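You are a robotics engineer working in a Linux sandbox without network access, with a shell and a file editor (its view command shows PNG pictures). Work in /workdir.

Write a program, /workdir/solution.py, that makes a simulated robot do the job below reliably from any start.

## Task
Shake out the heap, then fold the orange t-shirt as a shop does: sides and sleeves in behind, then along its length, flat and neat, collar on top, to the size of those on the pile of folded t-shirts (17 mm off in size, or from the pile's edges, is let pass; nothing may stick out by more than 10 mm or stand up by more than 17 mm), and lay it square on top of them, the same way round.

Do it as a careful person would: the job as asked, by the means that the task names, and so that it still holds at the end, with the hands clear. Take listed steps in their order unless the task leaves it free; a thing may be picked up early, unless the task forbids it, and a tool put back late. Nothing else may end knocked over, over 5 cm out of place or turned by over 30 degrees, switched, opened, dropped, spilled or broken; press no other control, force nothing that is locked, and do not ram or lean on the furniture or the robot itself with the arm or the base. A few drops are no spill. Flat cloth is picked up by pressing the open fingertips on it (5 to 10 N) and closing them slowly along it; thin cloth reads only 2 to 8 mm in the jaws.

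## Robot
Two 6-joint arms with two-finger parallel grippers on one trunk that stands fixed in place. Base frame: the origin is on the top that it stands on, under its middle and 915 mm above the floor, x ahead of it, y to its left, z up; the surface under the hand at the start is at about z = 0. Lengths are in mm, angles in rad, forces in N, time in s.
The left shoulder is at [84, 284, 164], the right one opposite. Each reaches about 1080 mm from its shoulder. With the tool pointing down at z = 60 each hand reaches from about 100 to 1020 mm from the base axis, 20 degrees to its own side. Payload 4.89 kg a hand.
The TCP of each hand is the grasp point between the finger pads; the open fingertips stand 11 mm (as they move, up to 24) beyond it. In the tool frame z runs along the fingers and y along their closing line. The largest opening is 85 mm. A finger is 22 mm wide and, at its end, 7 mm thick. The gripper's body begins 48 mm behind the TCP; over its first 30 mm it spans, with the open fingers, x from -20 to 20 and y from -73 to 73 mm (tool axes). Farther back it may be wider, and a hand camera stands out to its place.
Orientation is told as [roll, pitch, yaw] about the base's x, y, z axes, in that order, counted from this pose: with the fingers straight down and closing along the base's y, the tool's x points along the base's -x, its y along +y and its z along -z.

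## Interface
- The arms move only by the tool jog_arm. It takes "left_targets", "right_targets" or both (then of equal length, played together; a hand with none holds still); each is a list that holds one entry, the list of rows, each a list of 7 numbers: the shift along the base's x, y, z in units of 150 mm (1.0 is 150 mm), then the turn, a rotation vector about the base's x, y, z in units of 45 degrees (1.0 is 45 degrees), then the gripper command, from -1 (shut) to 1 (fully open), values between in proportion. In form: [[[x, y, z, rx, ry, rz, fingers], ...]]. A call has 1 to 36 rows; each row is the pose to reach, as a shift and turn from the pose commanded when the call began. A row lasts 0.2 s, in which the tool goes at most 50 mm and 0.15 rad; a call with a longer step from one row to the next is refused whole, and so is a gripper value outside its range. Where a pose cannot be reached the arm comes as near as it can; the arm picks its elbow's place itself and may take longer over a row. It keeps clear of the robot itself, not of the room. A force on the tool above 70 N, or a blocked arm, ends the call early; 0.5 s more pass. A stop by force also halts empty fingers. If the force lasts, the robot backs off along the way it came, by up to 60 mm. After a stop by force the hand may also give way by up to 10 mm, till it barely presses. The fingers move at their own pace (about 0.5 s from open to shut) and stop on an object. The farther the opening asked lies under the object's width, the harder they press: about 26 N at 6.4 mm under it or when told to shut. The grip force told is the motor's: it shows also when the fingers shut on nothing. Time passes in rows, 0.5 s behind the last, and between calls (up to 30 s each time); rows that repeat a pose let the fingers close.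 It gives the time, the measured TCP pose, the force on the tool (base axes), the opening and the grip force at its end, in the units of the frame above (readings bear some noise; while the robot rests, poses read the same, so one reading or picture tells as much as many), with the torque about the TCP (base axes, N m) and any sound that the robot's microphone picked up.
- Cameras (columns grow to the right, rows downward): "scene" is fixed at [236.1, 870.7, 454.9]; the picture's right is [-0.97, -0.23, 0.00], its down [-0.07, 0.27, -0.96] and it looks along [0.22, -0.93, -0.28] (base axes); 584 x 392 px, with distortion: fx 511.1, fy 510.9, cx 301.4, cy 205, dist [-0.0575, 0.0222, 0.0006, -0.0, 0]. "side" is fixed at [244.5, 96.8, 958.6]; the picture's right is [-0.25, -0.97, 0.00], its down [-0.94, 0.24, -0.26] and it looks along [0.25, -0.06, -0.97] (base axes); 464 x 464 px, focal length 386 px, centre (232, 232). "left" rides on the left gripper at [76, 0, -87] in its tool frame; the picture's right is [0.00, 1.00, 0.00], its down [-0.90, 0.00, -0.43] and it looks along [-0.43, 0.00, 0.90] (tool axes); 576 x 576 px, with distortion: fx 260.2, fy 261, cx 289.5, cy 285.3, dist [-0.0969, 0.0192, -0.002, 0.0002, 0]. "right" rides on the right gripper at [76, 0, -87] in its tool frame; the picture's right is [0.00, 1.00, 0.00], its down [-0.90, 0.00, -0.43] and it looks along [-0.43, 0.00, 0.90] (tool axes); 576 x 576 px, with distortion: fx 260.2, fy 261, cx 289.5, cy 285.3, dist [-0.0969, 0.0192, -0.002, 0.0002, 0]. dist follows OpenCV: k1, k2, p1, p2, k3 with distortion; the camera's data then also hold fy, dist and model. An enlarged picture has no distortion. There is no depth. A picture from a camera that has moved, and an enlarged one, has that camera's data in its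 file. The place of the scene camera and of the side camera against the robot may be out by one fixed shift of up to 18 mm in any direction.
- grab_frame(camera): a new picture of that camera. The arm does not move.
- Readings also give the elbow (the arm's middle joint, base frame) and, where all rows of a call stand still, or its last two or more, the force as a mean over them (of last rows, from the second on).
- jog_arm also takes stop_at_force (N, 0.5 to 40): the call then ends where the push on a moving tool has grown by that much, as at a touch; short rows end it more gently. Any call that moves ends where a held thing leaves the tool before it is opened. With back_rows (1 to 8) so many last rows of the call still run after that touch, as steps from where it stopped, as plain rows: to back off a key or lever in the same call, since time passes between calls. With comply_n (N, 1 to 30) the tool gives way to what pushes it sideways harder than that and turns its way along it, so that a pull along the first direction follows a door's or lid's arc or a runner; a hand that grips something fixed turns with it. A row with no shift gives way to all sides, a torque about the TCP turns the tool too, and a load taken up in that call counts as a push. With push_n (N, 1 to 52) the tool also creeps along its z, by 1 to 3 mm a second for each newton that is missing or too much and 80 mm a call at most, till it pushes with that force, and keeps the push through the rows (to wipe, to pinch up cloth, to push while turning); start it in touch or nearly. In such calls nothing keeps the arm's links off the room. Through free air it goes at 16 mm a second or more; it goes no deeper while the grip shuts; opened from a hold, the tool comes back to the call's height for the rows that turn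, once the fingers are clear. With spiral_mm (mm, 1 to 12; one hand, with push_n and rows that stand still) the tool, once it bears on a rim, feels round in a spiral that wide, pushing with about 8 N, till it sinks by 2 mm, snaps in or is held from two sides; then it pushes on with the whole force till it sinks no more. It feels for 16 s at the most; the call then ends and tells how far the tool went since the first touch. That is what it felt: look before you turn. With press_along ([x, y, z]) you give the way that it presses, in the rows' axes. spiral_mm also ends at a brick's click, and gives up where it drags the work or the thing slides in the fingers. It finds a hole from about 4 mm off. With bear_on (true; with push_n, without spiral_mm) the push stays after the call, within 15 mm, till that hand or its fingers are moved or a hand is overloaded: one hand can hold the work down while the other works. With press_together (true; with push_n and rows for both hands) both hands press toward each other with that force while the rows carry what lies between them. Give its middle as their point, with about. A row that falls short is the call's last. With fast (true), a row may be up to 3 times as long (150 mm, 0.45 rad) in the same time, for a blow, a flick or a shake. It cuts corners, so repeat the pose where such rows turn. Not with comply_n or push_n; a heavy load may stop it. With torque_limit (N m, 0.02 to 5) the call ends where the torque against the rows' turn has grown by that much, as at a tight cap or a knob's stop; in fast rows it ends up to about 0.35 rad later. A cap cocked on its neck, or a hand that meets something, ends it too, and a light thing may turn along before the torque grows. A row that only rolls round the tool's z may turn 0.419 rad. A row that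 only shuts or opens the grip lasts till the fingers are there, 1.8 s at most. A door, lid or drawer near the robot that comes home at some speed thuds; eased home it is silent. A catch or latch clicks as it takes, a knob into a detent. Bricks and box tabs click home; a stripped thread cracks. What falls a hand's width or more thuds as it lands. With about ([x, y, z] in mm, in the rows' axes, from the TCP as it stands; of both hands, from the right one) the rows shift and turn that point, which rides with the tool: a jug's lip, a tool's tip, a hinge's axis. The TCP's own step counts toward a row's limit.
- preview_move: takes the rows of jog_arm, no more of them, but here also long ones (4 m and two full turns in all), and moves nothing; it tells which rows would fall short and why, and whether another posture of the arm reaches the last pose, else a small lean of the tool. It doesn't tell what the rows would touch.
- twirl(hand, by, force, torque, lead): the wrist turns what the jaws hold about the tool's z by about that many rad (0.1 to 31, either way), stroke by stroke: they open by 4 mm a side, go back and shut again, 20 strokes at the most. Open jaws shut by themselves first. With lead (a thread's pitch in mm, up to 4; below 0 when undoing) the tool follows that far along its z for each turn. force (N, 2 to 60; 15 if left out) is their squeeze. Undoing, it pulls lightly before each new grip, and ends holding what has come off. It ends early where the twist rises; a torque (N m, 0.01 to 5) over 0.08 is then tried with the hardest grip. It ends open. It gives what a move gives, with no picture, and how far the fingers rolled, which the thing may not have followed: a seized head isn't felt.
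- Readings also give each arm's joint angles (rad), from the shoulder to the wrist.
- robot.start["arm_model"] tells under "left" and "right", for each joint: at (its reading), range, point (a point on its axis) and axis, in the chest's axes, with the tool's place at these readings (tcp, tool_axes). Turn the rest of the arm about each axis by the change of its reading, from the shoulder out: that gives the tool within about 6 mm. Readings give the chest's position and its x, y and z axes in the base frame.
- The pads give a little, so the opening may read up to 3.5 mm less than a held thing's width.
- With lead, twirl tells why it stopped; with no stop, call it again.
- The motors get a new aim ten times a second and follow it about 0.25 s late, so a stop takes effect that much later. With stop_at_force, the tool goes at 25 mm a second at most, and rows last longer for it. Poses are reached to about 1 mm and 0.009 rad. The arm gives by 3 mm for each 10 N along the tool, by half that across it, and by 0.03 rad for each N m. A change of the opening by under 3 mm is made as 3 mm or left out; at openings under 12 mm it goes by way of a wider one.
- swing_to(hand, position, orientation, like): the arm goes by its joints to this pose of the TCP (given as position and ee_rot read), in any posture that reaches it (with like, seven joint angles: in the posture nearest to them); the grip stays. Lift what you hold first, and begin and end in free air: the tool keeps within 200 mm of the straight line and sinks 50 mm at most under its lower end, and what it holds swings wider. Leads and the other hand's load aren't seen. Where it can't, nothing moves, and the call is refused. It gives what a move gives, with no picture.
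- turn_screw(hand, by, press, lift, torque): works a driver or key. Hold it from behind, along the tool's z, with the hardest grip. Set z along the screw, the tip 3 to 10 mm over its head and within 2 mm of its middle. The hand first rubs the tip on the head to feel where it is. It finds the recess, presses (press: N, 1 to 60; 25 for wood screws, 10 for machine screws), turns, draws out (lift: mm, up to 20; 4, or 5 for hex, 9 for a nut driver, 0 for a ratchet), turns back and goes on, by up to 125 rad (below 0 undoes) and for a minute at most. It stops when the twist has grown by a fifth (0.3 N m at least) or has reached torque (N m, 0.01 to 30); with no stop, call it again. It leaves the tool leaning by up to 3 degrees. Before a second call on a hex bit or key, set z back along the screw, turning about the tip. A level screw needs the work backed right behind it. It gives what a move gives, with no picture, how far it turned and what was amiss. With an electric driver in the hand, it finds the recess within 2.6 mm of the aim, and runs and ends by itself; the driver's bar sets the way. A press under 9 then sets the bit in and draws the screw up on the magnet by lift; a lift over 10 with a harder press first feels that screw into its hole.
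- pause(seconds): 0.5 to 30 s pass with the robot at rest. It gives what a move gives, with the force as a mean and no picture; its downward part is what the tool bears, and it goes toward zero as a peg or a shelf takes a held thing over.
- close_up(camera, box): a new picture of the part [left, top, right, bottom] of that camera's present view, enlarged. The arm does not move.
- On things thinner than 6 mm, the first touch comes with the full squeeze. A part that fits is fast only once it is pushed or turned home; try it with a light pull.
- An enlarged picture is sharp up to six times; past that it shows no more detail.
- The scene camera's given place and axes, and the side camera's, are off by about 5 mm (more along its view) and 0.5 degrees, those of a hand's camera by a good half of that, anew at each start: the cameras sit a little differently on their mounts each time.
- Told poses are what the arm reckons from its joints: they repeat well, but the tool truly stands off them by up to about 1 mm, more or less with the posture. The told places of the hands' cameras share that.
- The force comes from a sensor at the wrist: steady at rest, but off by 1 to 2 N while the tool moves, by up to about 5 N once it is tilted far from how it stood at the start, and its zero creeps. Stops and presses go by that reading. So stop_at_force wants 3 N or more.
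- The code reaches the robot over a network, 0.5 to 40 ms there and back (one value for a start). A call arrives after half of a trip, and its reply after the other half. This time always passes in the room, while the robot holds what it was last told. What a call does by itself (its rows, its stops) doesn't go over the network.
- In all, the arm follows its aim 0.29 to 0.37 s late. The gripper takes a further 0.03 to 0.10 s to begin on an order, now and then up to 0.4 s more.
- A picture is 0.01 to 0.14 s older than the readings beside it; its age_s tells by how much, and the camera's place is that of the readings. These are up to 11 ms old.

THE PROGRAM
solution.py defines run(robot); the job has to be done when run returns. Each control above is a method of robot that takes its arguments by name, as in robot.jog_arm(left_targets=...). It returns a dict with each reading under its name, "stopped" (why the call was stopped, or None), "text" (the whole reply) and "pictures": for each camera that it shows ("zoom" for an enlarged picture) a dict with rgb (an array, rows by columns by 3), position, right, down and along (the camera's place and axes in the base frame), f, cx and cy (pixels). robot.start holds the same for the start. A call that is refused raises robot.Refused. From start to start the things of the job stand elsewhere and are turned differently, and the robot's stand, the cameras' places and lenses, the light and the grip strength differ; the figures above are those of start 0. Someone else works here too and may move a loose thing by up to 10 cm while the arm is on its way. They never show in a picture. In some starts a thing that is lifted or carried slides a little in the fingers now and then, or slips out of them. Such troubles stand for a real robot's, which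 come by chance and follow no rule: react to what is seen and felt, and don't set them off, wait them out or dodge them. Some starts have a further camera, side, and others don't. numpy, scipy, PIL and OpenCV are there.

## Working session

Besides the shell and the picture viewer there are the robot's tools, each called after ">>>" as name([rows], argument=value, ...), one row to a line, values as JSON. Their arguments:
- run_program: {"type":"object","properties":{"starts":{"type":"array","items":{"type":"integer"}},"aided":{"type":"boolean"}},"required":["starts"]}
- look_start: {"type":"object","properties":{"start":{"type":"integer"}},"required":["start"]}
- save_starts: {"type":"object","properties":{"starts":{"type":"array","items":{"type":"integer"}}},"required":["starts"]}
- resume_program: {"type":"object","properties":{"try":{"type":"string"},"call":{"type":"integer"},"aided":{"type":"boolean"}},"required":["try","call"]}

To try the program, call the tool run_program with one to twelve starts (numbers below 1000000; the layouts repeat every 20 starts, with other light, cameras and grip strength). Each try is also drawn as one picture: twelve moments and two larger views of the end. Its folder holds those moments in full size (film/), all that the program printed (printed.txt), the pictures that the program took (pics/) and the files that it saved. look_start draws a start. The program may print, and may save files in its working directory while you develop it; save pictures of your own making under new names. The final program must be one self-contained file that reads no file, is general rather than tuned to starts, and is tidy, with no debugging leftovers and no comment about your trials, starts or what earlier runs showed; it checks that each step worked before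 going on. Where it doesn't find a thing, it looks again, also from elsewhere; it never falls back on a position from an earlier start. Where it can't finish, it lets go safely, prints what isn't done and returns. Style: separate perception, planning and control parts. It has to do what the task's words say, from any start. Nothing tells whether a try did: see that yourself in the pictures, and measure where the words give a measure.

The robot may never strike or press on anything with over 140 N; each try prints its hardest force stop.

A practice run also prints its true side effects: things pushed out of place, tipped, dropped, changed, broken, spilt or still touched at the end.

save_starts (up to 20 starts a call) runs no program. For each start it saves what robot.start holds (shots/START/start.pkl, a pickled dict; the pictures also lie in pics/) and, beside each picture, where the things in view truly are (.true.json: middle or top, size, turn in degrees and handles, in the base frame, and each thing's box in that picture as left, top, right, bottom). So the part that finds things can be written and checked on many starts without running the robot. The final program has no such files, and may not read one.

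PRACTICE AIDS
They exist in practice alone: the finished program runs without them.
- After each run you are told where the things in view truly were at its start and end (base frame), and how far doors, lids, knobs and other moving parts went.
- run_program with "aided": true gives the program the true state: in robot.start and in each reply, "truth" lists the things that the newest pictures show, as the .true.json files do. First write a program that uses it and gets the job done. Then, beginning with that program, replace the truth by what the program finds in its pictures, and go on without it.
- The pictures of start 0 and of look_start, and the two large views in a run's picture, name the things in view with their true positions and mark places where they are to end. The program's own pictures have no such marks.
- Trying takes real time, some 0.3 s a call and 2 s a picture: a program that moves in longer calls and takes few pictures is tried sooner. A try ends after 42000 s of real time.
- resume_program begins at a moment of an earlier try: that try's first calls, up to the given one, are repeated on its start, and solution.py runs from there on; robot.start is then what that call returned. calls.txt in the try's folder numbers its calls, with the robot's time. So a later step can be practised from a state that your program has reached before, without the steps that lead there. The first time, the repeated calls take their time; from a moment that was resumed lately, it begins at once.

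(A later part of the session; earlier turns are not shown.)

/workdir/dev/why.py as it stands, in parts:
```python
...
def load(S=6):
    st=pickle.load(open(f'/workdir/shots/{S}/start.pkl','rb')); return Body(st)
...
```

```bash
cd /workdir && cat src/e_rig.py src/f_job.py; cat dev/hooks.py dev/cfg.py
```

```text
# ---------------------------------------------------------------- control

class Rig:
    """Moves both hands along checked paths and keeps track of what they were told."""

    def __init__(self, robot):
        self.robot, self.reply, self.body = robot, robot.start, Body(robot.start)
        self.at = {hand: state((0, 0), 0, opening=min(OPEN, robot.start[hand + "_width"])) for hand in HANDS}
        self.adopt_measured()

    def adopt_measured(self):
        for hand in HANDS:
            turned = Rotation.from_euler("xyz", self.reply[hand + "_ee_rot"])
            fingers = turned.apply([0, 0, -1.0])
            s = changed(self.at[hand], lean=unit(fingers[:2]) * np.arccos(np.clip(-fingers[2], -1, 1)))
            s[:3] = self.reply[hand + "_position"]
            s[3] += (attitude(s).inv() * turned).as_rotvec()[2]
            self.at[hand] = s

    def width(self, hand):
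        return self.reply[hand + "_width"]

    def holds(self, hand):
        return self.at[hand][6] < 5 and self.width(hand) > 0.6

    def force(self, hand):
        return np.array(self.reply[hand + "_ft_force"])

    def picture(self, hand):
        return self.robot.grab_frame(camera=hand)["pictures"][hand]

    def clear(self, path):
        return self.body.rooms(path).min() >= min(Body.SAFE - 4, self.body.rooms(route(self.at, [{}], 1.0)).min() - 1)

    def reaches(self, legs):
        """Whether the robot itself finds nothing against the legs, once it is at the first one."""
        now, rows = dict(self.at), {hand: [] for hand in HANDS}
        for leg in legs:
            now.update(leg)
            for hand in HANDS:
                rows[hand].append(self.row(hand, now[hand]))
        try:
            text = self.robot.preview_move(**{hand + "_targets": [rows[hand]] for hand in HANDS})["text"]
        except self.robot.Refused:
            return True
        return all(short.strip() == "1" for short in re.findall(r"fall short: row ([\d, ]+)", text))

    def play(self, path, **options):
        """Runs a path. Gives why it ended early, or None."""
        moving = [hand for hand in HANDS if not np.allclose(path[hand], self.at[hand])] or HANDS
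        done, count = 0, len(path["left"])
        while done < count:
            end = min(done + 36, count)
            while max(abs(path[hand][done:end, 3] - self.at[hand][3]).max() for hand in moving) > 2.6:
                end -= 1
            targets = {hand + "_targets": [[self.row(hand, s) for s in path[hand][done:end]]] for hand in moving}
            self.reply = self.robot.jog_arm(**targets, **options)
            self.at = {hand: path[hand][end - 1].copy() for hand in HANDS}
            trouble = self.reply["stopped"] or ("out of reach" if "out of reach" in self.reply["text"] else None)
            if trouble:
                self.reply = self.robot.pause(seconds=0.5)
                self.adopt_measured()
                return trouble
            done = end
        return None

    def row(self, hand, s):
        turned = (attitude(s) * attitude(self.at[hand]).inv()).as_rotvec()
        return [*((s[:3] - self.at[hand][:3]) / 150).tolist(), *(turned / (np.pi / 4)).tolist(),
                float(np.clip(s[6] / OPEN * 2 - 1, -1, 1))]

    def move(self, *legs, step=45.0, **options):
        """Runs the legs if they are clear; steps of over 50 mm make a fast move."""
        path = route(self.at, legs, step)
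        if not self.clear(path):
            raise Setback("the arms have no room for a move")
        trouble = self.play(path, **options, **({"fast": True} if step > 50 else {}))
        if trouble and "stop_at_force" not in options:
            raise Setback(trouble)
        return trouble

    def travel(self, goals, step=110.0):
        """Takes free hands to their goals: together, in turn, or by way of their own sides."""
        raised = {hand: changed(self.at[hand], z=max(self.at[hand][2], 110)) for hand in goals}
        above = {hand: changed(goals[hand], z=max(goals[hand][2], 110)) for hand in goals}
        aside = {hand: state((380, SIDE[hand] * 330), 380, opening=goals[hand][6]) for hand in goals}
        in_turn = [[{hand: above[hand]} for hand in order if hand in goals] for order in (HANDS, HANDS[::-1])]
        for middle in ([above], *in_turn, [aside, above], *([aside, *legs] for legs in in_turn)):
            legs, now = [], dict(self.at)
            for leg in (raised, *middle, goals):
                if not all(np.allclose(s, now[hand]) for hand, s in leg.items()):
                    legs.append(leg)
                    now.update(leg)
            if not legs:
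                return
            if self.clear(route(self.at, legs, step)):
                self.move(*legs, step=step)
                return
        raise Setback("the arms have no way to a place")


COUNTER, BESIDE = Grid((60, 644), (-400, 400)), Grid((60, 560), (280, 800))


class Job:
    """The steps of the task, each one checked before the next."""

    def __init__(self, robot):
        self.rig = Rig(robot)
        self.body = self.rig.body

    def look(self, z=3.0):
        self.rig.travel({hand: viewpoint(hand) for hand in HANDS})
        return Outline([self.rig.picture(hand) for hand in HANDS], COUNTER, z)

    def pile_views(self):
        pictures = []
        for place in ((400, 420), (380, 620)):
            self.rig.travel({"left": state(place, 380), "right": viewpoint("right")})
            pictures.append(self.rig.picture("left"))
        return pictures

    def find_pile(self):
        pictures = self.pile_views()
        pile = find_pile(pictures, BESIDE)
        if pile is None:
            raise Setback("the pile was not found")
        self.body.avoid(things_round(pile, pictures, BESIDE))
        return pile

    def feel_top(self, pile):
        """The pile's height, felt with a fingertip."""
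        above = fingertips(np.r_[pile.at(65, 55), pile.top + 30], 0.0, opening=15.0)
        self.rig.travel({"left": above})
        touched = self.rig.move({"left": changed(above, (0, 0, -45))}, step=5.0, stop_at_force=3.0)
        top = self.rig.at["left"][2] - tip_reach(15) + 1 if touched else pile.top + 10
        self.rig.move({"left": above})
        return top

    def choose(self, groups):
        return next((plan for plan in self.body.safe(groups) if self.rig.reaches(plan.legs())), None)

    def plan(self, groups):
        plan = self.choose(groups)
        if plan is None:
            raise Setback("the arms cannot reach the shirt")
        return plan

    def pinch(self, grips, others=()):
        """Makes the grips; a hand that closes on nothing tries again, deeper and firmer."""
        self.rig.travel({**dict(others), **{hand: grip.hover() for hand, grip in grips.items()}})
        for _ in range(3):
            self.rig.move({hand: grip.pose(1.0, 12) for hand, grip in grips.items()},
                          {"rows": 2, **{hand: grip.pose(1.0) for hand, grip in grips.items()}},
                          *({hand: grip.pose(share) for hand, grip in grips.items()} for share in (0.75, 0.5, 0.25, 0, 0)))
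            grips = {hand: grip.firmer() for hand, grip in grips.items() if not self.rig.holds(hand)}
            if not grips:
                return
            self.rig.move({"rows": 2, **{hand: changed(self.rig.at[hand], (0, 0, 25)) for hand in grips}},
                          {"rows": 3, **{hand: grip.pose(1.0, 25) for hand, grip in grips.items()}})
        raise Setback("the fingers do not get hold of the cloth")

    def check_hold(self, hands):
        if not all(map(self.rig.holds, hands)):
            raise Setback("the fingers do not hold the cloth")

    def run_stage(self, plan, legs, step):
        self.rig.move(*legs, step=step)
        self.check_hold(plan.grips)

    def finish(self, plan):
        for stage in plan.stages():
            self.run_stage(plan, *stage)
        self.rig.move(*plan.release())

    def perform(self, plan):
        self.pinch(plan.grips)
        self.finish(plan)

    def let_go(self):
        """Lowers whatever is held on the counter and opens the fingers."""
        holding = [hand for hand in HANDS if self.rig.holds(hand)]
        if holding and max(self.rig.at[hand][2] for hand in holding) > 90:
            spots = {hand: state(MIDDLE + [-30, SIDE[hand] * 130 * (len(holding) - 1)], 60, opening=0) for hand in holding}
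            self.rig.travel({**{hand: parked(hand) for hand in HANDS}, **spots}, 80.0)
        self.rig.move({"rows": 3, **{hand: changed(s, (0, 0, 10), opening=50) for hand, s in self.rig.at.items()}})

    def shake_out(self, outline):
        """Dangles the shirt by one tip after another till it lies long, then spreads it between two."""
        hand = "right" if outline.sharpest()[0][1] < 150 else "left"
        tips = outline.sharpest()[:40:4]
        for enough in (420, 380, 380, 300):
            plan = self.plan(map(Dangle, with_yaws({hand: tip_grip(outline, tip)})) for tip in tips)
            self.pinch(plan.grips, {OTHER[hand]: parked(OTHER[hand])})
            self.run_stage(plan, *next(plan.stages()))
            held, hand = hand, OTHER[hand]
            self.rig.travel({hand: viewpoint(hand)})
            outline = Outline([self.rig.picture(hand)], COUNTER)
            reach = np.linalg.norm(outline.edge - plan.end[:2], axis=1)
            tips = outline.edge[np.argsort(-reach)[:24:4]]
            if reach.max() > enough:
                relay = self.plan(first_relays({hand: tip_grip(outline, tips[0])}, {held: Grip(plan.end[:2], SIDE[held] * LEFT, 0.0)}))
                self.pinch({hand: relay.grips[hand]})
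                return self.finish(relay)
            self.rig.move(*plan.release())
        raise Setback("the shirt does not come apart")

    def spread(self):
        """Brings the shirt to lie flat, face down, with its collar towards the robot."""
        misses = 0
        for _ in range(9):
            outline = self.look()
            lay, plan = read_lay(outline) if outline.area > 45000 else None, None
            if lay is not None and lay.matched > np.interp(outline.area, (100000, 115000), (550, 400)):
                off = abs(outline.depth(lay.flat(EDGE)))
                if not outline.shows_front and lay.up @ AHEAD < -0.96 and np.linalg.norm(lay.flat((0, -LENGTH / 2)) - MIDDLE) < 35:
                    if off[BODY_EDGE].max() < 16 + 6 * misses:
                        return outline, lay
                    misses += 1
                plan = self.choose(flattening_relays(outline, lay))
            try:
                if plan is None:
                    self.shake_out(outline)
                else:
                    self.perform(plan)
            except Setback:
                self.let_go()
        raise Setback("the shirt does not lie flat")

    def fold_sides(self, outline, lay, width):
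        half_width = width / 2
        for side in (1, -1):
            self.perform(self.plan(side_folds(outline, lay, side, half_width)))
            outline = self.look(6.0)
            lay = snug(outline, lay)
            reached = [side * lay.own(outline.rim(lay.flat((0, v)), side * lay.across))[0] for v in np.arange(-415, -50, 35)]
            half_width = width - np.median(reached)
        return outline, box_round(outline.points, lay.up)

    def fold_length(self, outline, strip, length):
        self.perform(self.plan(length_folds(outline, strip, length)))
        outline = self.look(10.0)
        return outline, box_round(outline.points, -strip.up)

    def place(self, outline, packet, hem, pile):
        self.perform(self.plan(carries(outline, packet, hem, pile, self.body)))
        outline = Outline(self.pile_views(), BESIDE, pile.top + 10)
        hull = cv2.convexHull(outline.points.astype(np.float32))
        inside = cv2.fillConvexPoly(np.zeros(BESIDE.shape, np.uint8), np.rint(BESIDE.cells(hull[:, 0]))[:, ::-1].astype(np.int32), 1)
        return outline, box_round(BESIDE.points[inside > 0], pile.up)

    def do(self):
        pile = self.find_pile()
        top = self.feel_top(pile)
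        outline, strip = self.fold_sides(*self.spread(), pile.width)
        outline, packet = self.fold_length(outline, strip, pile.length - 7)
        pile = self.find_pile()
        pile.top = top
        self.place(outline, packet, strip.at(-strip.length / 2), pile)


def run(robot):
    job = Job(robot)
    try:
        job.do()
    except Setback as setback:
        print("Not done:", setback)
        job.let_go()
import os, time, pickle
_T0 = time.time()
def log(*a):
    with open("log.txt", "a") as f: print(*a, file=f)
def _start():
    import re
    m = re.search(r"start(\d+)", os.getcwd())
    return int(m[1]) if m else 0
START = _start()
TRUTH = {}
def truth_of(r):
    t = r.get("truth")
    if t:
        for o in (t["things"] if isinstance(t, dict) else t): TRUTH[o["name"]] = o
def say(rig, tag=""):
    r = rig.reply
    log(f"[{tag}] t={r['clock']:.1f} real={time.time()-_T0:.0f}", *[f"{h[0].upper()} {np.round(r[h + '_position']).astype(int).tolist()} F{r[h + '_ft_force']} w{r[h + '_width']}" for h in HANDS])
def tell():
    o = TRUTH.get("orange t-shirt")
    if o: log("    truth", np.array(o["own_corners"]).astype(int).tolist(), "neck", o["neck"], "open", o["lies_open"], "top", o["top_z"], "hull", np.array(o["corners"]).astype(int).tolist())
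class Spy:
    def __init__(s, robot): s._r, s.n = robot, 0; truth_of(robot.start)
    def __getattr__(s, k):
        v = getattr(s._r, k)
        if k in ("start", "Refused"): return v
        def f(**kw):
            s.n += 1
            r = v(**kw); truth_of(r)
            bad = [l for l in r["text"].splitlines() if "reach" in l or "sound" in l or "short" in l]
            if r.get("stopped") or bad: log("    !!", s.n, k[:7], r.get('clock'), (r.get("stopped") or "")[:150], *[b[:170] for b in bad])
            return r
        return f
def zoom(rig, cam, point, half, name):
    pic = rig.robot.start["pictures"].get(cam) if cam in ("scene", "side") else None
    pic = pic or rig.robot.grab_frame(camera=cam)["pictures"][cam]
    u, v = project(pic, np.array(point, float)); r = half * pic["f"] / np.linalg.norm(np.array(point) - pic["position"])
    H, W = pic["rgb"].shape[:2]
    box = [int(max(0, u - r)), int(max(0, v - r)), int(min(W, u + r)), int(min(H, v + r))]
    try: cv2.imwrite(name + ".png", rig.robot.close_up(camera=cam, box=box)["pictures"]["zoom"]["rgb"][:, :, ::-1])
    except rig.robot.Refused as e: log("zoom refused", e)
_N = [0]
def snap(o, lay=None, marks=(), text="", rings=()):
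    _N[0] += 1
    im = cv2.resize(o.rgb[:, :, ::-1], None, fx=1.5, fy=1.5, interpolation=cv2.INTER_CUBIC)
    px = lambda P: tuple(np.rint((o.grid.cells(np.asarray(P, float))[::-1] + 0.5) * 1.5 - 0.5).astype(int).tolist())
    for p in o.edge[::2]: cv2.circle(im, px(p), 0, (255, 255, 255), -1)
    if lay is not None:
        for u, p in zip(EDGE[::2], lay.place(EDGE)[::2]): cv2.circle(im, px(p), 1, (255, 0, 0) if u[1] < -430 else (0, 160, 0) if u[1] > -45 else (0, 0, 0), -1)
    for p in marks: cv2.circle(im, px(p), 5, (0, 255, 255), 1)
    for b in rings: cv2.polylines(im, [np.array([px(b.at(a * b.length / 2, s * b.width / 2)) for a, s in ((1, 1), (1, -1), (-1, -1), (-1, 1))])], True, (255, 255, 0), 1)
    text = f"s{START} v{_N[0]} {text}"
    cv2.putText(im, text, (4, im.shape[0] - 8), 0, 0.6, (0, 0, 0), 3); cv2.putText(im, text, (4, im.shape[0] - 8), 0, 0.6, (0, 255, 255), 1)
    cv2.imwrite(f"v{_N[0]:02d}.png", im); log(f"  v{_N[0]}", text); tell()
def load_pic(path):
    import json
    p = json.load(open(path[:-4] + ".json")); p["rgb"] = cv2.imread(path)[:, :, ::-1].copy()
    return p


def wrap_fn(owner, name, before=None, after=None):
    old = owner[name] if isinstance(owner, dict) else getattr(owner, name)
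    def new(*a, **k):
        if before: before(*a, **k)
        r = old(*a, **k)
        if after: after(r, *a, **k)
        return r
    if isinstance(owner, dict): owner[name] = new
    else: setattr(owner, name, new)
LAST = dict(o=None, lay=None, text="", stage=0)
def _outline(r, o, *a, **k): LAST.update(o=o, lay=None, text="")
wrap_fn(Outline, "__init__", after=_outline)
def _lay(lay, o, *a):
    off = abs(o.depth(lay.flat(EDGE)))
    LAST.update(lay=lay, text=f"m{lay.matched:.0f} b{off[BODY_EDGE].max():.0f} s{off[~BODY_EDGE].max():.0f} f{o.shows_front:d}")
wrap_fn(globals(), "read_lay", after=_lay)
def _side(o, lay, side, half):
    LAST.update(lay=lay, text=LAST["text"] + f" side {side} {half:.0f}")
    log("    sides", *[[round(sd * lay.own(o.rim(lay.flat((0, v)), sd * lay.across))[0]) for v in np.arange(-415, -50, 70)] for sd in (1, -1)])
wrap_fn(globals(), "side_folds", before=_side)
def _widths(o, b): return [round(float((o.rim(b.at(a * b.length), b.left) - o.rim(b.at(a * b.length), -b.left)) @ b.left)) for a in np.linspace(-0.45, 0.35, 6)]
def _strip(o, b, length): LAST.update(text=f"strip {b.width:.0f} x {b.length:.0f} ->{length:.0f}", rings=[b]); log("    widths", _widths(o, b))
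wrap_fn(globals(), "length_folds", before=_strip)
def _packet(r, job, *a):
    o, b = r; log("    widths", _widths(o, b)); snap(o, None, [], f"packet {b.width:.0f} x {b.length:.0f}", [b])
    scan(job.rig, [*b.middle, 13], "packet"); LAST["o"] = None
wrap_fn(Job, "fold_length", after=_packet)
wrap_fn(Job, "fold_sides", after=lambda r, job, *a: (scan(job.rig, [*r[1].at(100), 13], "strip"), job.look()))
def _chosen(plan, job, groups):
    body = job.body
    if plan is None: log("    no plan"); return
    LAST.update(stage=0); t = type(plan).__name__
    if isinstance(plan, Relay): t = f"h{plan.hang:.0f} {np.degrees(plan.spin):.0f} {plan.drag.round().astype(int)}"
    if isinstance(plan, Carry): log("    leans", [np.degrees(np.r_[plan.path[k]["left"][4:6], plan.path[k]["right"][4:6]]).round().astype(int).tolist() for k in (4, 7, 11, -1)], "hang", round(plan.hang))
    log("    room", round(body.room(plan)), {h: round(np.degrees(g.yaw)) for h, g in plan.grips.items()})
    if LAST["o"] is not None: snap(LAST["o"], LAST["lay"], [g.anchor for g in plan.grips.values()], LAST["text"] + " " + t, LAST.pop("rings", ()))
wrap_fn(Job, "choose", after=_chosen)
wrap_fn(Rig, "reaches", after=lambda ok, *a: ok or log("    preview refuses"))
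def scan(rig, middle, name, half=150):
    out = []
    for dy in (-70, 70):
        rig.travel({"left": state((max(middle[0] + 110, 390), middle[1] + dy), 340 + middle[2]), "right": parked("right")})
        pic = rig.picture("left"); u, v = project(pic, np.array(middle, float)); r = 1.15 * half * pic["f"] / np.linalg.norm(np.array(middle) - pic["position"])
        out.append(dict(rig.robot.close_up(camera="left", box=[int(max(0, u - r)), int(max(0, v - r)), int(min(576, u + r)), int(min(576, v + r))])["pictures"]["zoom"]))
    pickle.dump((middle, out), open(name + ".pkl", "wb")); log("    scan", name); tell()
def tips(rig, name):
    for h in HANDS: cv2.imwrite(f"{name}_{h}.png", cv2.resize(rig.robot.close_up(camera=h, box=[199, 220, 379, 400])["pictures"]["zoom"]["rgb"][:, :, ::-1], (400, 400)))
_pinch = Job.pinch
def _watched(job, grips, others=()):
    if next(iter(grips.values())).thickness < 5: return _pinch(job, grips, others)
    rig = job.rig; P = lambda *a: {h: g.pose(*a) for h, g in grips.items()}
    rig.travel(P(1.0, 45)); rig.move(P(1.0, 12), {"rows": 2, **P(1.0)}); say(rig, "p1"); tips(rig, "tips1")
    rig.move(P(0.75), P(0.5)); say(rig, "p.5"); tips(rig, "tips2")
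    rig.move(P(0.25), P(0), P(0)); tips(rig, "tips3"); job.check_hold(grips)
Job.pinch = _watched
wrap_fn(Setback, "__init__", before=lambda s, *a: log("SETBACK", *a))
def _hold(job, hands): say(job.rig, "hold")
wrap_fn(Job, "check_hold", before=_hold)
wrap_fn(Job, "pinch", after=lambda r, job, *a: say(job.rig, "pinched"))
wrap_fn(Grip, "firmer", before=lambda g: log("SETBACK-retry grip"))
def _stage(r, job, plan, *a):
    LAST["stage"] += 1; rig = job.rig
    if isinstance(plan, Carry):
        k = LAST["stage"]; mid = (rig.at["left"][:3] + rig.at["right"][:3]) / 2
        if k == 1: zoom(rig, "scene", mid - [0, 0, 120], 190, "hang_scene")
        if k != 2: tips(rig, f"carry{k}"); tell()
wrap_fn(Job, "run_stage", after=_stage)
def _pile(p, job):
    log("pile", p.middle.round(), np.degrees(heading(p.up)).round(1), round(p.width), round(p.length), p.top, piles())
def piles(): return [(o["centre"], o["yaw"] + 90, o["tilt"]) for k, o in TRUTH.items() if k.startswith("folded")]
wrap_fn(Job, "find_pile", after=_pile)
def _laid(r, job, o0, packet, hem, pile):
    o, laid = r; off = laid.middle - pile.middle
    snap(o, None, [], f"{laid.width:.0f} x {laid.length:.0f} off {off @ pile.up:.0f} {off @ pile.left:.0f} {np.degrees(heading(laid.up) - heading(pile.up)):.0f}", [laid, pile])
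    log("    piles", piles())
    scan(job.rig, [*pile.middle, 55], "laid")
    job.rig.travel({"left": state((420, 250), 300, -np.pi / 2, lean=(0, 0.5))}); zoom(job.rig, "left", [*pile.middle, 45], 150, "laid_side")
wrap_fn(Job, "place", after=_laid)
_run = run
def run(robot):
    try: _run(Spy(robot))
    except Exception:
        import traceback
        log(traceback.format_exc()); print("error")
_L = [0, 2, 4, 7, 9, 15, 5, 10, 11, 16, 6, 13]
_K = _L.index(START) if START in _L else START % 12
LENGTH_RISE = (0.75, 0.45, 0.28)[_K % 3]
LENGTH_WIPE = (0.0, 20.0)[_K // 3 % 2]
LENGTH_REST = (16.0, 22.0)[_K // 6]
Carry.BITE, Carry.SLANTS = ((22.0, (0.14, 0.22)), (17.0, (0.14, 0.22)), (22.0, (0.1, 0.12)), (27.0, (0.16, 0.22)))[_K % 4]
log("rise", LENGTH_RISE, "wipe", LENGTH_WIPE, "rest", LENGTH_REST, "bite", Carry.BITE, Carry.SLANTS)
```

```bash
cd /workdir && cat dev/ov.sh dev/foldstat.py dev/why.py dev/states.py dev/mock.py dev/vm.py; cat runs/016_start6/log.txt | cut -c1-260; ls runs/016_start6; python3 -c "
import json;d=json.load(open('shots/0/pics/000_side.true.json')) if __import__('os').path.exists('shots/0/pics/000_side.true.json') else None
print([o for o in (d['things'] if isinstance(d,dict) else d) if 'shirt' in o['name']])"
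```

```text
#!/bin/sh
# overview of a batch: ov.sh RUN
for d in /workdir/runs/$1_start*; do echo "== ${d##*start}: $(head -1 $d/log.txt | cut -c1-100)"; grep -E '^  v|SETBACK|no plan|Traceback' $d/log.txt | cut -c1-90 | sed 's/^ *v[0-9]* s[0-9]* //' | tr '\n' '|' | cut -c1-${2:-700}; echo; done
import re,sys,glob,numpy as np
for d in sorted(glob.glob(f'/workdir/runs/{sys.argv[1]}_start*')):
    L=open(d+'/log.txt').read().splitlines(); out=[d.split('start')[1].rjust(3),L[0][:60]]
    def truth(i):
        for l in L[i+1:]:
            if 'truth' in l:
                m=re.match(r'\s*truth (\[\[.*?\]\]) neck (\[.*?\]) open \S+ top (\S+)',l); return np.array(eval(m[1])),np.array(eval(m[2])),float(m[3])
    for i,l in enumerate(L):
        m=re.search(r'v\d+ (strip|packet|\d+ x \d+ off)',l)
        if m and l.startswith('  v'):
            c,n,top=truth(i); t=' '.join(l.split()[3:]).replace(' Fold','')
            out.append(f"\n      {t}: hem x {c[0,0]} {c[1,0]} neck {n[0]:.0f} top {top:.0f}")
        if l.startswith('[pinched') or l.startswith('[hold'): w=re.findall(r' w([\d.]+)',l); out.append('('+'/'.join(w)+')') if len(out)>2 else 0
    if len(out)>2: print(*out)
# helpers for offline plan analysis: exec after solution.py
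import pickle,os,inspect
def load(S=6):
    st=pickle.load(open(f'/workdir/shots/{S}/start.pkl','rb')); return Body(st)
_src=open('/workdir/src/c_arms.py').read()
_a=_src[_src.index('class Arm:'):_src.index('def route')].replace('class Arm:','class Arm2:').replace('room = min(self.upper','room = (self.upper')
exec(_a)
NAMES='far near axis roll slope wrist2 self post table ahead things'.split()
def why(body,plan):
    start={hand: plan.grips[hand].hover() if hand in plan.grips else parked(hand) for hand in HANDS}
    legs=[{}, {hand: grip.pose(1.0) for hand, grip in plan.grips.items()}]+[leg for stage,_ in plan.stages() for leg in stage]+plan.release()
    path=route(start,[{h:l[h] for h in HANDS if h in l} for l in legs],90.0); best=(1e9,)
    for i in range(len(path['left'])):
        P={}
        for h in HANDS:
            P[h],r=Arm2.shape(body.arms[h],path[h][i]); k=int(np.argmin(r))
            best=min(best,(round(min(r[k],999)),f"{h} {NAMES[k]} row {i}/{len(path[h])} {path[h][i][:3].round()} yaw {np.degrees(path[h][i][3]):.0f}"))
        g=gaps(P['left'],Arm.RADII,P['right'],Arm.RADII)-5
        if g<best[0]:
            ij=min((gaps(P['left'][a:a+1],Arm.RADII[a:a+1],P['right'][b:b+1],Arm.RADII[b:b+1]),a,b) for a in range(11) for b in range(11))[1:]
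            best=(round(g),f"arms {ij} row {i}/{len(path[h])} {path['left'][i][:3].round()} {path['right'][i][:3].round()}")
    return best
class Ideal:
    def __init__(s,lay,front=False): s.lay,s.shows_front=lay,front
    def depth(s,P):
        P=np.asarray(P,float); return np.array([cv2.pointPolygonTest(PATTERN.astype(np.float32),tuple(map(float,p)),True) for p in s.lay.own(P.reshape(-1,2))]).reshape(P.shape[:-1])
    rim=Outline.rim
def lay_at(angle,middle):
    l=Lay(angle-np.pi/2,(0,0)); l.shift=np.array(middle,float)-l.flat((0,-LENGTH/2)); return l
# replan on the looks of earlier runs: states.py run start...
import sys,glob,json,os
exec(open('/tmp/sol.py').read()); exec(open('/workdir/dev/why.py').read())
def load_pic(path):
    p = json.load(open(path[:-4] + ".json")); p["rgb"] = cv2.imread(path)[:, :, ::-1].copy(); return p
def looks(run,S):
    for f in sorted(glob.glob(f'/workdir/runs/{run}_start{S}/pics/*_left.png')):
        n=int(os.path.basename(f)[:3]); g=f.replace(f'{n:03d}_left',f'{n+1:03d}_right')
        if os.path.exists(g):
            a,b=load_pic(f),load_pic(g)
            if a['position'][2]>540 and b['position'][2]>540: yield n,[a,b]
if __name__=='__main__':
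  for S in map(int,sys.argv[2:]):
    body=load(S%20); out=[]
    for n,P in looks(sys.argv[1],S):
        o=Outline(P,COUNTER)
        if o.area<88000 and o.area>45000 and n>90: continue
        lay=read_lay(o) if o.area>45000 else None
        if lay is None or lay.matched<=550: out.append('-'); continue
        p=next(body.safe(flattening_relays(o,lay)),None)
        out.append(f"m{lay.matched:.0f}:"+("NONE" if p is None else f"h{p.hang:.0f},{np.degrees(p.spin):.0f},{'x' if abs(p.drag[0])>.7 else '+y' if p.drag[1]>0 else '-y'},r{body.room(p):.0f}"))
    print(S,*out,flush=True)
# dry run without physics: the drawn shirt follows the plans ideally.  usage: mock.py start [angle] [front]
import sys,os,pickle,numpy as np,cv2,json,glob,time
S=int(sys.argv[1]); D=f'/tmp/mock_start{S}'
os.makedirs(D,exist_ok=True); os.chdir(D); os.system(f'rm -f {D}/*')
exec(compile(open('/workdir/solution.py').read(),'solution.py','exec'))
Rot=Rotation
st=pickle.load(open(f'/workdir/shots/{S%20}/start.pkl','rb'))
for cam in ('side','scene','left'):
    b=[o for o in json.load(open(f'/workdir/shots/{S%20}/pics/000_{cam}.true.json'))['things'] if 'blue' in o['name']]
    if b: break
PILE=Block(np.array(b[0]['centre'][:2]),turn(np.radians(b[0]['yaw']+90))[:,0],178,220)
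FINE=np.array([(u,v) for u in np.arange(-258,259,2.) for v in np.arange(-438,3,2.) if cv2.pointPolygonTest(PATTERN.astype(np.float32),(u,v),False)>=0])
INK=(abs(FINE[:,0])<60)&(abs(FINE[:,1]+172)<40)
W=dict(P=(FINE-[0,-218])*[0.35,0.45]+[345,80],front=False,n=0)
def render(pos):
    im=np.zeros((800,1400,3),np.uint8); im[:]=(220,170,110)
    def px(P,z): k=(pos[2]-0)/(pos[2]-z); P=(P-pos[:2])*k; return np.stack([700-P[:,1],400-P[:,0]],1).astype(np.int32)
    cv2.fillPoly(im,[px(np.array([PILE.at(a,s) for a,s in ((-110,89),(-110,-89),(90,-89),(110,-50),(98,0),(110,50),(90,89))]),32)],(95,110,130))
    for p in px(W['P'],W.get('z',3)): cv2.circle(im,tuple(p.tolist()),2,(200,90,35),-1)
    if W['front']:
        for p in px(W['P'][INK],3): cv2.circle(im,tuple(p.tolist()),2,(60,70,80),-1)
    return dict(rgb=im,position=pos,right=np.array([0,-1,0.]),down=np.array([-1,0,0.]),along=np.array([0,0,-1.]),f=pos[2],cx=700,cy=400)
class R:
    class Refused(Exception): pass
    def __init__(s): s.start=st; s.r=dict(st,text='',stopped=None); s.n=0
    def jog_arm(s,left_targets=None,right_targets=None,fast=False,stop_at_force=None,**kw):
        s.n+=1; r=dict(s.r,stopped='touch' if stop_at_force else None)
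        for h,t in (('left',left_targets),('right',right_targets)):
            if t is None: continue
            a=np.vstack([np.zeros(7),t[0]]); assert len(a)<=37 and np.isfinite(a).all() and abs(a[:,6]).max()<=1
            assert np.linalg.norm(np.diff(a[:,:3],axis=0),axis=1).max()*150<=(150 if fast else 50),('long',s.n)
            q=Rot.from_rotvec(a[:,3:6]*np.pi/4); assert (q[1:]*q[:-1].inv()).magnitude().max()<=(0.45 if fast else 0.15),('turn',s.n)
            p=np.array(r[h+'_position'])+a[-1,:3]*150
            if stop_at_force and p[2]<66: p[2]=66
            r[h+'_position']=list(p); r[h+'_ee_rot']=list((q[-1]*Rot.from_euler('xyz',r[h+'_ee_rot'])).as_euler('xyz')); r[h+'_width']=max(2,(a[-1,6]+1)*42.5); n=len(a)-1
        r['clock']+=n*0.2+0.5; s.r=r; return r
    def preview_move(s,**k): assert len(k['left_targets'][0])<=36; return dict(s.r,text='fine')
    def pause(s,seconds): s.r=dict(s.r,stopped=None); return s.r
    def grab_frame(s,camera): return dict(s.r,pictures={camera:render(np.array(s.r.get(camera+'_position',[300,300,900.]))+[0,0,87])})
zoom=scan=tips=lambda *a:None
def effect(r,self,plan,*a):
    if LAST['stage']!=len(list(plan.stages())): return
    if isinstance(plan,Dangle): W['P']=np.c_[330+FINE[:,0]*0.25,plan.end[1]+SIDE[plan.hand]*(FINE[:,1]*1.1+20)]
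    elif isinstance(plan,Relay):
        if plan.stroke or plan.hang!=320:
            hem=plan.hang>410; up=plan.drag*(-1 if hem else 1); v=-416 if hem else plan.hang-436
            over=(turn(plan.spin)@plan.grips['left'].out)@plan.drag<0
            W['P']=plan.end+np.outer(FINE[:,1]-v,up)+np.outer(FINE[:,0],-normal(up)); W['front']=bool(W['front'])!=bool(over)
        else:
            l=Lay(np.radians(float(sys.argv[2])) if len(sys.argv)>2 else -2.2,(0,0)); l.shift=np.array([310,40])-l.flat((0,-215))+np.array([0,0])
            W['P']=Lay(l.angle,l.shift,((-AHEAD,-255),) ).place(FINE); W['front']=len(sys.argv)>3
    elif isinstance(plan,Fold):
        W['P']=W['P']-np.clip(2*(W['P']@plan.out-plan.level+5),0,None)[:,None]*plan.out+np.clip(W['P']@plan.out-plan.level+5,0,10)[:,None]*plan.out
    else:
        d=W['P']-plan.packet.middle; W['P']=PILE.middle+np.outer(d@plan.packet.up,PILE.up)+np.outer(d@plan.packet.left,PILE.left); W['z']=47
wrap_fn(Job,'run_stage',after=effect)
r=R(); t=time.time(); run(r); print('clock',round(r.r['clock']),'calls',r.n,'cpu',round(time.time()-t))
os.system(r"grep -v '^\[' log.txt | grep -v '!!' | cut -c1-170")
# vm.py out cols scale run start:v1,v2,...   (montage of cropped v pictures)
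import sys,cv2,numpy as np,glob
out,cols,scale,run=sys.argv[1],int(sys.argv[2]),float(sys.argv[3]),sys.argv[4]
ims=[]
for a in sys.argv[5:]:
    s,_,v=a.partition(':'); fs=sorted(glob.glob(f'/workdir/runs/{run}_start{s}/v*.png'))
    if v:
        sel=[]
        for p in v.split(','):
            if '-' in p[1:]: lo,hi=p.split('-'); sel+=fs[int(lo)-1:int(hi)]
            else: sel.append(fs[int(p)-1] if int(p)>0 else fs[int(p)])
        fs=sel
    for f in fs:
        im=cv2.imread(f)
        if im.shape[1]==600:
            txt=im[-26:,:480].copy(); im=im[:,45:525].copy(); im[-26:]=txt
        im=cv2.resize(im,(int(480*scale),int(438*scale)),interpolation=cv2.INTER_AREA); ims.append(im)
while len(ims)%cols: ims.append(np.zeros_like(ims[0]))
cv2.imwrite(out,np.vstack([np.hstack(ims[i:i+cols]) for i in range(0,len(ims),cols)]))
rise 0.45 wipe 20.0 rest 22.0 bite 22.0 (0.1, 0.12)
pile [274. 503.] 0.2 183 230 32.0 [([270.0, 503.0, 31.0], 1.0, 0), ([272.0, 498.0, 10.0], -1.0, 0)]
    !! 6 jog_arm 6.6 stopped in row 6 (left hand): the force on the tool changed by as much as was asked; the commanded pose now lies on the row's line, as far along as th
    !! 12 preview None  every row is in reach
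    room 57 {'right': 50}
  v1 s6 v1  Dangle
    truth [[288, 87, 1], [338, 107, 2], [448, 89, 1], [292, 22, 1]] neck [362.0, 79.0, 56.0] open 0.18 top 117.0 hull [[452, 86, 11], [360, 186, 2], [239, 81, 7], [323, -24, 7]]
[pinched] t=14.6 real=81 L [379, 429, 430] F[-0.1, -0.3, 0.2] w85.2 R [430, 84, 28] F[1.7, -0.5, 6.2] w2.7
[hold] t=20.3 real=190 L [379, 429, 430] F[-0.3, 0.0, 0.0] w85.2 R [329, -300, 60] F[0.2, 0.4, 0.6] w2.4
    !! 18 preview None  every row is in reach
    room 15 {'left': -9, 'right': 0}
  v2 s6 v2  h320 7 [-1  0]
    truth [[375, 134, 7], [361, -1, 2], [350, -307, 35], [289, 113, 1]] neck [256.0, -115.0, 2.0] open 0.39 top 45.0 hull [[402, 141, 15], [268, 110, 9], [314, -298, 28], [353, -307, 18]]
[pinched] t=25.6 real=330 L [382, 126, 28] F[-0.7, 2.0, 9.2] w6.0 R [330, -300, 60] F[0.2, 0.3, 0.6] w2.4
[hold] t=27.6 real=384 L [390, 233, 419] F[-0.5, -0.9, -0.5] w5.7 R [390, -213, 418] F[0.0, 0.4, 0.0] w2.7
[hold] t=32.7 real=501 L [245, 233, 33] F[0.2, -0.7, 1.8] w5.7 R [245, -213, 33] F[0.3, 0.1, 2.2] w2.7
    !! 27 preview None  every row is in reach
    room 14 {'left': 44, 'right': 44}
  v3 s6 v3 m756 b163 s103 f0 h389 -50 [0 1]
    truth [[241, 240, 8], [414, 61, 7], [267, -217, 8], [506, 116, 8]] neck [402.0, -119.0, 2.0] open 0.59 top 29.0 hull [[452, -93, 2], [506, 127, 8], [222, 248, 8], [237, -213, 5]]
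[pinched] t=41.6 real=604 L [465, -10, 26] F[0.6, -1.7, 4.7] w2.1 R [320, -169, 26] F[1.7, -0.6, 3.9] w2.4
[hold] t=43.6 real=651 L [462, -52, 488] F[-0.6, -0.2, -0.5] w1.5 R [245, -43, 487] F[0.6, -0.3, 0.4] w2.1
[hold] t=50.8 real=831 L [490, 226, 32] F[-1.0, 0.0, 0.5] w1.5 R [273, 234, 33] F[0.3, -0.5, 0.6] w2.1
    no plan
    !! 36 preview None  every row is in reach
    room 57 {'right': 50}
  v4 s6 v4 m534 b37 s117 f0 Dangle
    truth [[512, -150, 10], [232, -138, 2], [231, 111, 1], [478, 91, 14]] neck [366.0, 246.0, 2.0] open 0.79 top 31.0 hull [[520, -150, 2], [487, 223, 10], [261, 235, 1], [219, -148, 11]]
[pinched] t=60.5 real=927 L [380, 430, 430] F[-0.2, -0.1, 0.0] w85.2 R [497, -136, 26] F[0.6, -0.2, 4.0] w2.1
[hold] t=66.3 real=1034 L [380, 430, 430] F[-0.3, -0.2, 0.2] w85.2 R [329, -299, 60] F[0.1, 0.2, 0.3] w2.1
    !! 42 preview None  every row is in reach
    room 18 {'left': -155, 'right': 0}
  v5 s6 v5  h320 -6 [-1  0]
    truth [[329, -299, 49], [299, -126, 2], [346, 148, 3], [302, 36, 19]] neck [367.0, 138.0, 15.0] open 0.42 top 49.0 hull [[350, -298, 37], [427, 108, 2], [261, 165, 1], [304, -295, 21]]
[pinched] t=73.6 real=1233 L [282, 135, 29] F[-1.3, 2.7, 12.0] w4.5 R [330, -300, 60] F[0.4, 0.3, 0.4] w2.1
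[hold] t=75.7 real=1293 L [400, 238, 418] F[-0.1, -1.0, -0.7] w4.5 R [399, -218, 419] F[0.3, 0.5, -0.1] w2.1
[hold] t=80.7 real=1405 L [260, 238, 32] F[0.5, -0.7, 0.8] w4.5 R [259, -219, 32] F[0.4, 0.2, 0.6] w2.1
    !! 53 preview None  every row is in reach
    room 20 {'right': 171}
  v6 s6 v6 m444 b180 s143 f0 Dangle
    truth [[260, -224, 16], [438, -34, 3], [319, 278, 9], [509, 2, 8]] neck [360.0, 217.0, 4.0] open 0.58 top 30.0 hull [[511, -9, 7], [330, 278, 6], [238, 263, 13], [241, -215, 9]]
[pinched] t=92.8 real=1508 L [379, 430, 429] F[0.1, -0.4, -0.1] w85.2 R [268, -205, 27] F[-0.4, -1.2, 9.7] w2.7
[hold] t=99.6 real=1622 L [379, 430, 429] F[-0.2, -0.6, -0.1] w85.2 R [330, -300, 60] F[0.4, 0.5, 0.4] w2.4
    !! 61 preview None  every row is in reach
    room 17 {'left': 23, 'right': 0}
  v7 s6 v7  h320 -1 [-1  0]
    truth [[331, -299, 48], [357, -2, 38], [316, 206, 2], [299, -36, 1]] neck [357.0, 123.0, 2.0] open 0.31 top 48.0 hull [[399, 180, 15], [306, 209, 2], [320, -298, 23], [350, -299, 38]]
[pinched] t=106.7 real=1766 L [322, 180, 26] F[-1.3, 1.0, 3.5] w3.6 R [330, -300, 60] F[0.5, 0.1, 0.4] w2.4
[hold] t=108.7 real=1810 L [400, 258, 419] F[-0.5, -1.0, -0.6] w3.6 R [400, -239, 419] F[0.2, 0.8, -0.2] w2.4
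[hold] t=113.8 real=1912 L [275, 259, 32] F[-0.2, -0.9, -0.1] w3.6 R [275, -239, 33] F[1.0, 0.2, 1.2] w2.4
    !! 70 preview None  every row is in reach
    room 20 {'left': -50, 'right': -50}
  v8 s6 v8 m846 b205 s29 f0 h380 44 [0 1]
    truth [[266, -252, 9], [433, -24, 3], [274, 274, 6], [573, -97, 4]] neck [487.0, 145.0, 2.0] open 0.72 top 21.0 hull [[572, -108, 3], [466, 195, 2], [253, 264, 10], [266, -252, 9]]
[pinched] t=122.5 real=2007 L [383, 213, 26] F[1.3, -0.1, 3.7] w2.7 R [537, 17, 26] F[1.1, 0.7, 3.8] w2.4
[hold] t=124.5 real=2044 L [229, -31, 479] F[0.0, -0.2, -0.6] w2.7 R [479, -64, 479] F[-0.1, 0.1, 0.0] w2.4
[hold] t=131.6 real=2146 L [256, 237, 32] F[-0.6, -0.3, 0.3] w2.7 R [506, 204, 32] F[-0.3, -0.4, 0.4] w2.4
    !! 79 preview None  every row is in reach
    room 48 {'left': -7, 'right': -7}
  v9 s6 v9 m966 b15 s59 f0 h416 97 [1 0]
    truth [[498, -179, 11], [188, -138, 2], [227, 183, 1], [540, 134, 1]] neck [377.0, 260.0, 2.0] open 0.92 top 29.0 hull [[560, 182, 13], [194, 231, 14], [188, -138, 2], [498, -179, 11]]
[pinched] t=141.0 real=2200 L [485, -167, 26] F[-1.1, -1.5, 4.5] w2.4 R [210, -130, 26] F[0.5, -1.1, 4.5] w1.5
[hold] t=143.7 real=2239 L [336, 188, 514] F[-0.5, 0.0, -0.9] w2.4 R [334, -98, 514] F[0.2, -0.1, -0.1] w1.5
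[hold] t=150.7 real=2332 L [552, 188, 32] F[-1.0, 0.0, 0.3] w2.4 R [550, -98, 32] F[0.0, 0.0, 0.6] w1.5
    sides [160, 158, 158, 158, 200, 180] [157, 157, 161, 161, 193, 191]
    !! 88 preview None  every row is in reach
    room 39 {'left': 0, 'right': 0}
  v10 s6 v10 m1182 b8 s60 f0 side 1 92 Fold
    truth [[564, 204, 7], [555, -116, 2], [216, -101, 1], [237, 216, 6]] neck [132.0, 41.0, 2.0] open 0.95 top 25.0 hull [[564, 204, 7], [203, 241, 6], [182, -142, 8], [555, -116, 2]]
[pinched] t=159.0 real=2392 L [544, 182, 26] F[-0.3, 1.0, 3.2] w2.4 R [242, 226, 28] F[0.4, 1.0, 5.4] w2.4
[hold] t=161.7 real=2438 L [544, 87, 34] F[-0.8, -0.4, 0.9] w2.4 R [242, 43, 34] F[0.7, -0.3, 1.3] w2.4
    sides [85, 84, 79, 80, 79, 80] [156, 157, 162, 165, 198, 191]
    !! 96 preview None  every row is in reach
    room 59 {'left': -1, 'right': -1}
  v11 s6 v11  side -1 103 Fold
    truth [[564, 72, 15], [556, -112, 2], [219, -100, 1], [237, 64, 22]] neck [135.0, 45.0, 2.0] open 0.73 top 43.0 hull [[556, -112, 2], [560, 129, 3], [141, 124, 3], [183, -139, 8]]
[pinched] t=169.6 real=2512 L [543, -99, 27] F[-1.1, -1.5, 4.5] w2.1 R [241, -136, 27] F[0.4, -1.5, 7.0] w2.1
[hold] t=172.3 real=2568 L [544, -40, 34] F[-0.4, -0.1, 0.5] w2.1 R [243, 7, 34] F[0.9, -0.6, 0.9] w2.1
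    scan strip
    truth [[566, 69, 14], [556, -40, 12], [219, -37, 22], [236, 75, 21]] neck [137.0, 43.0, 2.0] open 0.54 top 41.0 hull [[556, -71, 13], [561, 127, 2], [143, 121, 3], [144, -57, 4]]
    widths [199, 195, 193, 193, 191, 191]
    !! 113 preview None  every row is in reach
    room 25 {'left': -90, 'right': 90}
  v12 s6 v12 strip 192 x 440 ->223 Fold
    truth [[566, 69, 14], [556, -40, 12], [219, -37, 22], [236, 75, 21]] neck [137.0, 43.0, 2.0] open 0.54 top 41.0 hull [[556, -71, 13], [561, 127, 2], [143, 121, 3], [144, -57, 4]]
[pinched] t=185.1 real=2673 L [170, 108, 28] F[-2.2, -0.8, 3.8] w3.6 R [173, -52, 28] F[0.3, 0.2, 3.6] w4.5
[hold] t=189.0 real=2732 L [553, 108, 46] F[-0.8, -1.6, 0.7] w3.6 R [550, -52, 46] F[0.7, 0.7, 1.2] w4.5
    widths [194, 195, 197, 199, 205, 201]
  v13 s6 v13 packet 198 x 223
    truth [[574, 65, 14], [563, -44, 10], [497, -39, 18], [473, 84, 9]] neck [589.0, 42.0, 6.0] open 0.29 top 36.0 hull [[564, -76, 12], [573, 127, 13], [379, 124, 13], [383, -69, 8]]
    scan packet
    truth [[574, 65, 14], [563, -44, 10], [497, -39, 18], [473, 84, 9]] neck [589.0, 42.0, 6.0] open 0.29 top 36.0 hull [[564, -76, 12], [573, 127, 13], [379, 124, 13], [383, -69, 8]]
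pile [274. 503.] 1.7 181 228 36.0 [([270.0, 503.0, 31.0], 1.0, 0), ([272.0, 498.0, 10.0], -1.0, 0)]
    !! 131 preview None  every row is in reach
    leans [[-23, -1, -23, 17], [-58, 10, -40, 10], [-17, -1, -18, 11], [0, 0, -6, 6]] hang 172
    room 26 {'left': -91, 'right': 89}
[p1] t=208.8 real=2810 L [577, 108, 25] F[-0.4, -0.4, 8.0] w53.7 R [568, -66, 26] F[0.7, 0.1, 1.8] w39.6
[p.5] t=210.5 real=2839 L [565, 108, 29] F[-0.2, -0.3, 8.0] w26.7 R [558, -66, 28] F[1.4, -0.3, 0.8] w20.1
[hold] t=211.8 real=2867 L [553, 108, 33] F[0.6, -2.0, 5.9] w5.1 R [549, -66, 31] F[1.5, 0.0, 1.3] w3.3
[pinched] t=211.8 real=2867 L [553, 108, 33] F[0.6, -2.0, 5.9] w5.1 R [549, -66, 31] F[1.5, 0.0, 1.3] w3.3
[hold] t=215.0 real=2919 L [376, 113, 260] F[-0.4, -0.5, -0.5] w4.8 R [373, -62, 261] F[0.4, 0.0, -0.4] w3.3
    truth [[390, 68, 247], [378, -39, 237], [374, -38, 172], [378, 88, 142]] neck [404.0, 47.0, 254.0] open 0.1 top 274.0 hull [[378, -72, 95], [388, 129, 238], [331, 118, 59], [351, -69, 76]]
[hold] t=219.8 real=3015 L [224, 589, 253] F[1.5, -3.1, -0.1] w4.8 R [223, 409, 256] F[2.4, 0.5, 1.6] w2.7
[hold] t=223.7 real=3086 L [337, 592, 79] F[-1.1, -0.9, 3.7] w4.8 R [345, 416, 77] F[0.6, -0.2, 0.9] w2.7
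    truth [[359, 551, 59], [351, 437, 51], [281, 440, 58], [250, 565, 51]] neck [366.0, 523.0, 70.0] open 0.28 top 92.0 hull [[353, 421, 51], [349, 606, 54], [158, 598, 66], [172, 401, 48]]
  v14 s6 v14 204 x 228 off -7 0 -2
    truth [[361, 547, 56], [354, 437, 51], [279, 440, 59], [250, 565, 51]] neck [369.0, 525.0, 48.0] open 0.29 top 73.0 hull [[352, 407, 57], [357, 607, 37], [156, 598, 64], [172, 401, 46]]
    piles [([271.0, 503.0, 31.0], 0.0, 0), ([273.0, 498.0, 10.0], -1.0, 0)]
    scan laid
    truth [[361, 547, 56], [354, 437, 51], [279, 440, 59], [250, 565, 51]] neck [369.0, 525.0, 48.0] open 0.29 top 73.0 hull [[352, 407, 57], [357, 607, 37], [156, 598, 64], [172, 401, 46]]
calls.txt
carry1_left.png
carry1_right.png
carry3_left.png
carry3_right.png
film
film.png
hang_scene.png
laid.pkl
laid_relief.png
laid_side.png
log.txt
packet.pkl
packet_relief.png
pics
printed.txt
solution.py
strip.pkl
strip_relief.png
tips1_left.png
tips1_right.png
tips2_left.png
tips2_right.png
tips3_left.png
tips3_right.png
v01.png
v02.png
v03.png
v04.png
v05.png
v06.png
v07.png
v08.png
v09.png
v10.png
v11.png
v12.png
v13.png
v14.png
[{'name': 'orange t-shirt', 'centre': [358.0, 80.0, 35.0], 'corners': [[451.0, 79.0, 7.0], [367.0, 184.0, 7.0], [238.0, 74.0, 11.0], [330.0, -26.0, 2.0]], 'top_z': 117.0, 'own_corners': [[402.0, 73.0, 1.0], [352.0, 53.0, 2.0], [242.0, 70.0, 1.0], [398.0, 138.0, 1.0]], 'lies_open': 0.18, 'neck': [329.0, 81.0, 56.0], 'box': [182, 253, 270, 339]}, {'name': 'folded blue t-shirt', 'centre': [299.0, 514.0, 31.0], 'size': [189.0, 229.0, 21.0], 'yaw': -85.0, 'tilt': 0, 'foot_top_z': [21.0, 42.0], 'box': [0, 308, 93, 422]}, {'name': 'folded green t-shirt', 'centre': [304.0, 513.0, 10.0], 'size': [189.0, 229.0, 21.0], 'yaw': -86.0, 'tilt': 0, 'foot_top_z': [-2.0, 22.0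], 'box': [38, 310, 97, 419]}]
```

```bash
cd /workdir && python3 dev/vm.py /tmp/m.png 3 0.9 016 6:10-14 9:-1 && python3 dev/foldstat.py 016
```

```text
 10 rise 0.45 wipe 0.0 rest 22.0 bite 27.0 (0.16, 0.22) 
      strip 174 x 437 ->218: hem x 565 572 neck 147 top 36 (4.1/6.1) (3.7/2.7) 
      packet 182 x 209: hem x 573 585 neck 571 top 41 (6.1/6.1) (6.1/6.1) (4.8/6.1) (4.4/5.1) (4.4/5.1) 
      185 x 210 off 5 -1 0: hem x 397 419 neck 401 top 85
 11 rise 0.28 wipe 0.0 rest 22.0 bite 22.0 (0.14, 0.22) 
      strip 190 x 437 ->220: hem x 560 553 neck 132 top 47 (5.2/5.6) (3.1/3.1) 
      packet 200 x 211: hem x 584 574 neck 558 top 45 (6.6/4.9) (6.6/4.9) (5.9/4.9) (5.9/4.9) (4.9/4.9) 
      203 x 241 off -16 8 -8: hem x 393 362 neck 309 top 106
 13 rise 0.28 wipe 20.0 rest 22.0 bite 27.0 (0.16, 0.22) 
      strip 184 x 444 ->222: hem x 564 569 neck 143 top 37 (3.1/3.8) (3.1/3.8) 
      packet 192 x 214: hem x 588 591 neck 573 top 42 (6.6/3.8) (6.6/3.8) (6.3/3.8) (5.9/3.8) (5.2/3.8) 
      189 x 205 off 2 -1 -3: hem x 410 378 neck 379 top 78
 15 rise 0.28 wipe 20.0 rest 16.0 bite 17.0 (0.14, 0.22) 
      strip 181 x 439 ->221: hem x 565 564 neck 143 top 37 (3.2/4.4) (3.2/4.0) 
      packet 189 x 219: hem x 607 599 neck 573 top 41
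 16 rise 0.75 wipe 20.0 rest 22.0 bite 17.0 (0.14, 0.22) 
      strip 188 x 439 ->221: hem x 573 560 neck 142 top 37 (4.0/4.4) (3.6/4.4) 
      packet 200 x 215: hem x 573 561 neck 587 top 41
  2 rise 0.45 wipe 0.0 rest 16.0 bite 17.0 (0.14, 0.22) 
      strip 191 x 446 ->219: hem x 549 561 neck 139 top 42 (6.3/4.9) (3.5/3.1) 
      packet 198 x 220: hem x 583 597 neck 543 top 51
  4 rise 0.28 wipe 0.0 rest 16.0 bite 22.0 (0.1, 0.12) 
      strip 185 x 429 ->222: hem x 562 564 neck 143 top 36 (5.7/4.9) (3.0/4.9) 
      packet 194 x 211: hem x 597 604 neck 577 top 37 (7.2/7.2) (7.2/7.2) (7.2/7.2) (6.8/6.8) (6.8/6.8) 
      201 x 202 off 2 3 -3: hem x 390 368 neck 363 top 78
  6 rise 0.45 wipe 20.0 rest 22.0 bite 22.0 (0.1, 0.12) 
      strip 192 x 440 ->223: hem x 566 556 neck 137 top 41 (3.6/4.5) (3.6/4.5) 
      packet 198 x 223: hem x 574 563 neck 589 top 36 (5.1/3.3) (5.1/3.3) (4.8/3.3) (4.8/2.7) (4.8/2.7) 
      204 x 228 off -7 0 -2: hem x 361 354 neck 369 top 73
  7 rise 0.75 wipe 20.0 rest 16.0 bite 27.0 (0.16, 0.22) 
      strip 193 x 445 ->225: hem x 566 566 neck 136 top 45 (5.7/5.7) (5.3/5.7) 
      packet 200 x 230: hem x 558 558 neck 593 top 34 (4.9/4.2) (4.9/4.2) (4.6/4.2) (4.6/4.2) (4.6/3.4) 
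      221 x 216 off 13 -17 -5: hem x 363 377 neck 418 top 94
  9 rise 0.45 wipe 20.0 rest 16.0 bite 22.0 (0.14, 0.22) 
      strip 180 x 438 ->219: hem x 568 556 neck 141 top 45 (5.4/3.7) (3.1/3.1) 
      packet 187 x 212: hem x 571 561 neck 575 top 41 (6.1/5.1) (6.1/5.1) (6.1/5.1) (6.1/4.8) (6.1/4.8) 
      188 x 218 off -2 -0 0: hem x 387 371 neck 387 top 80
```

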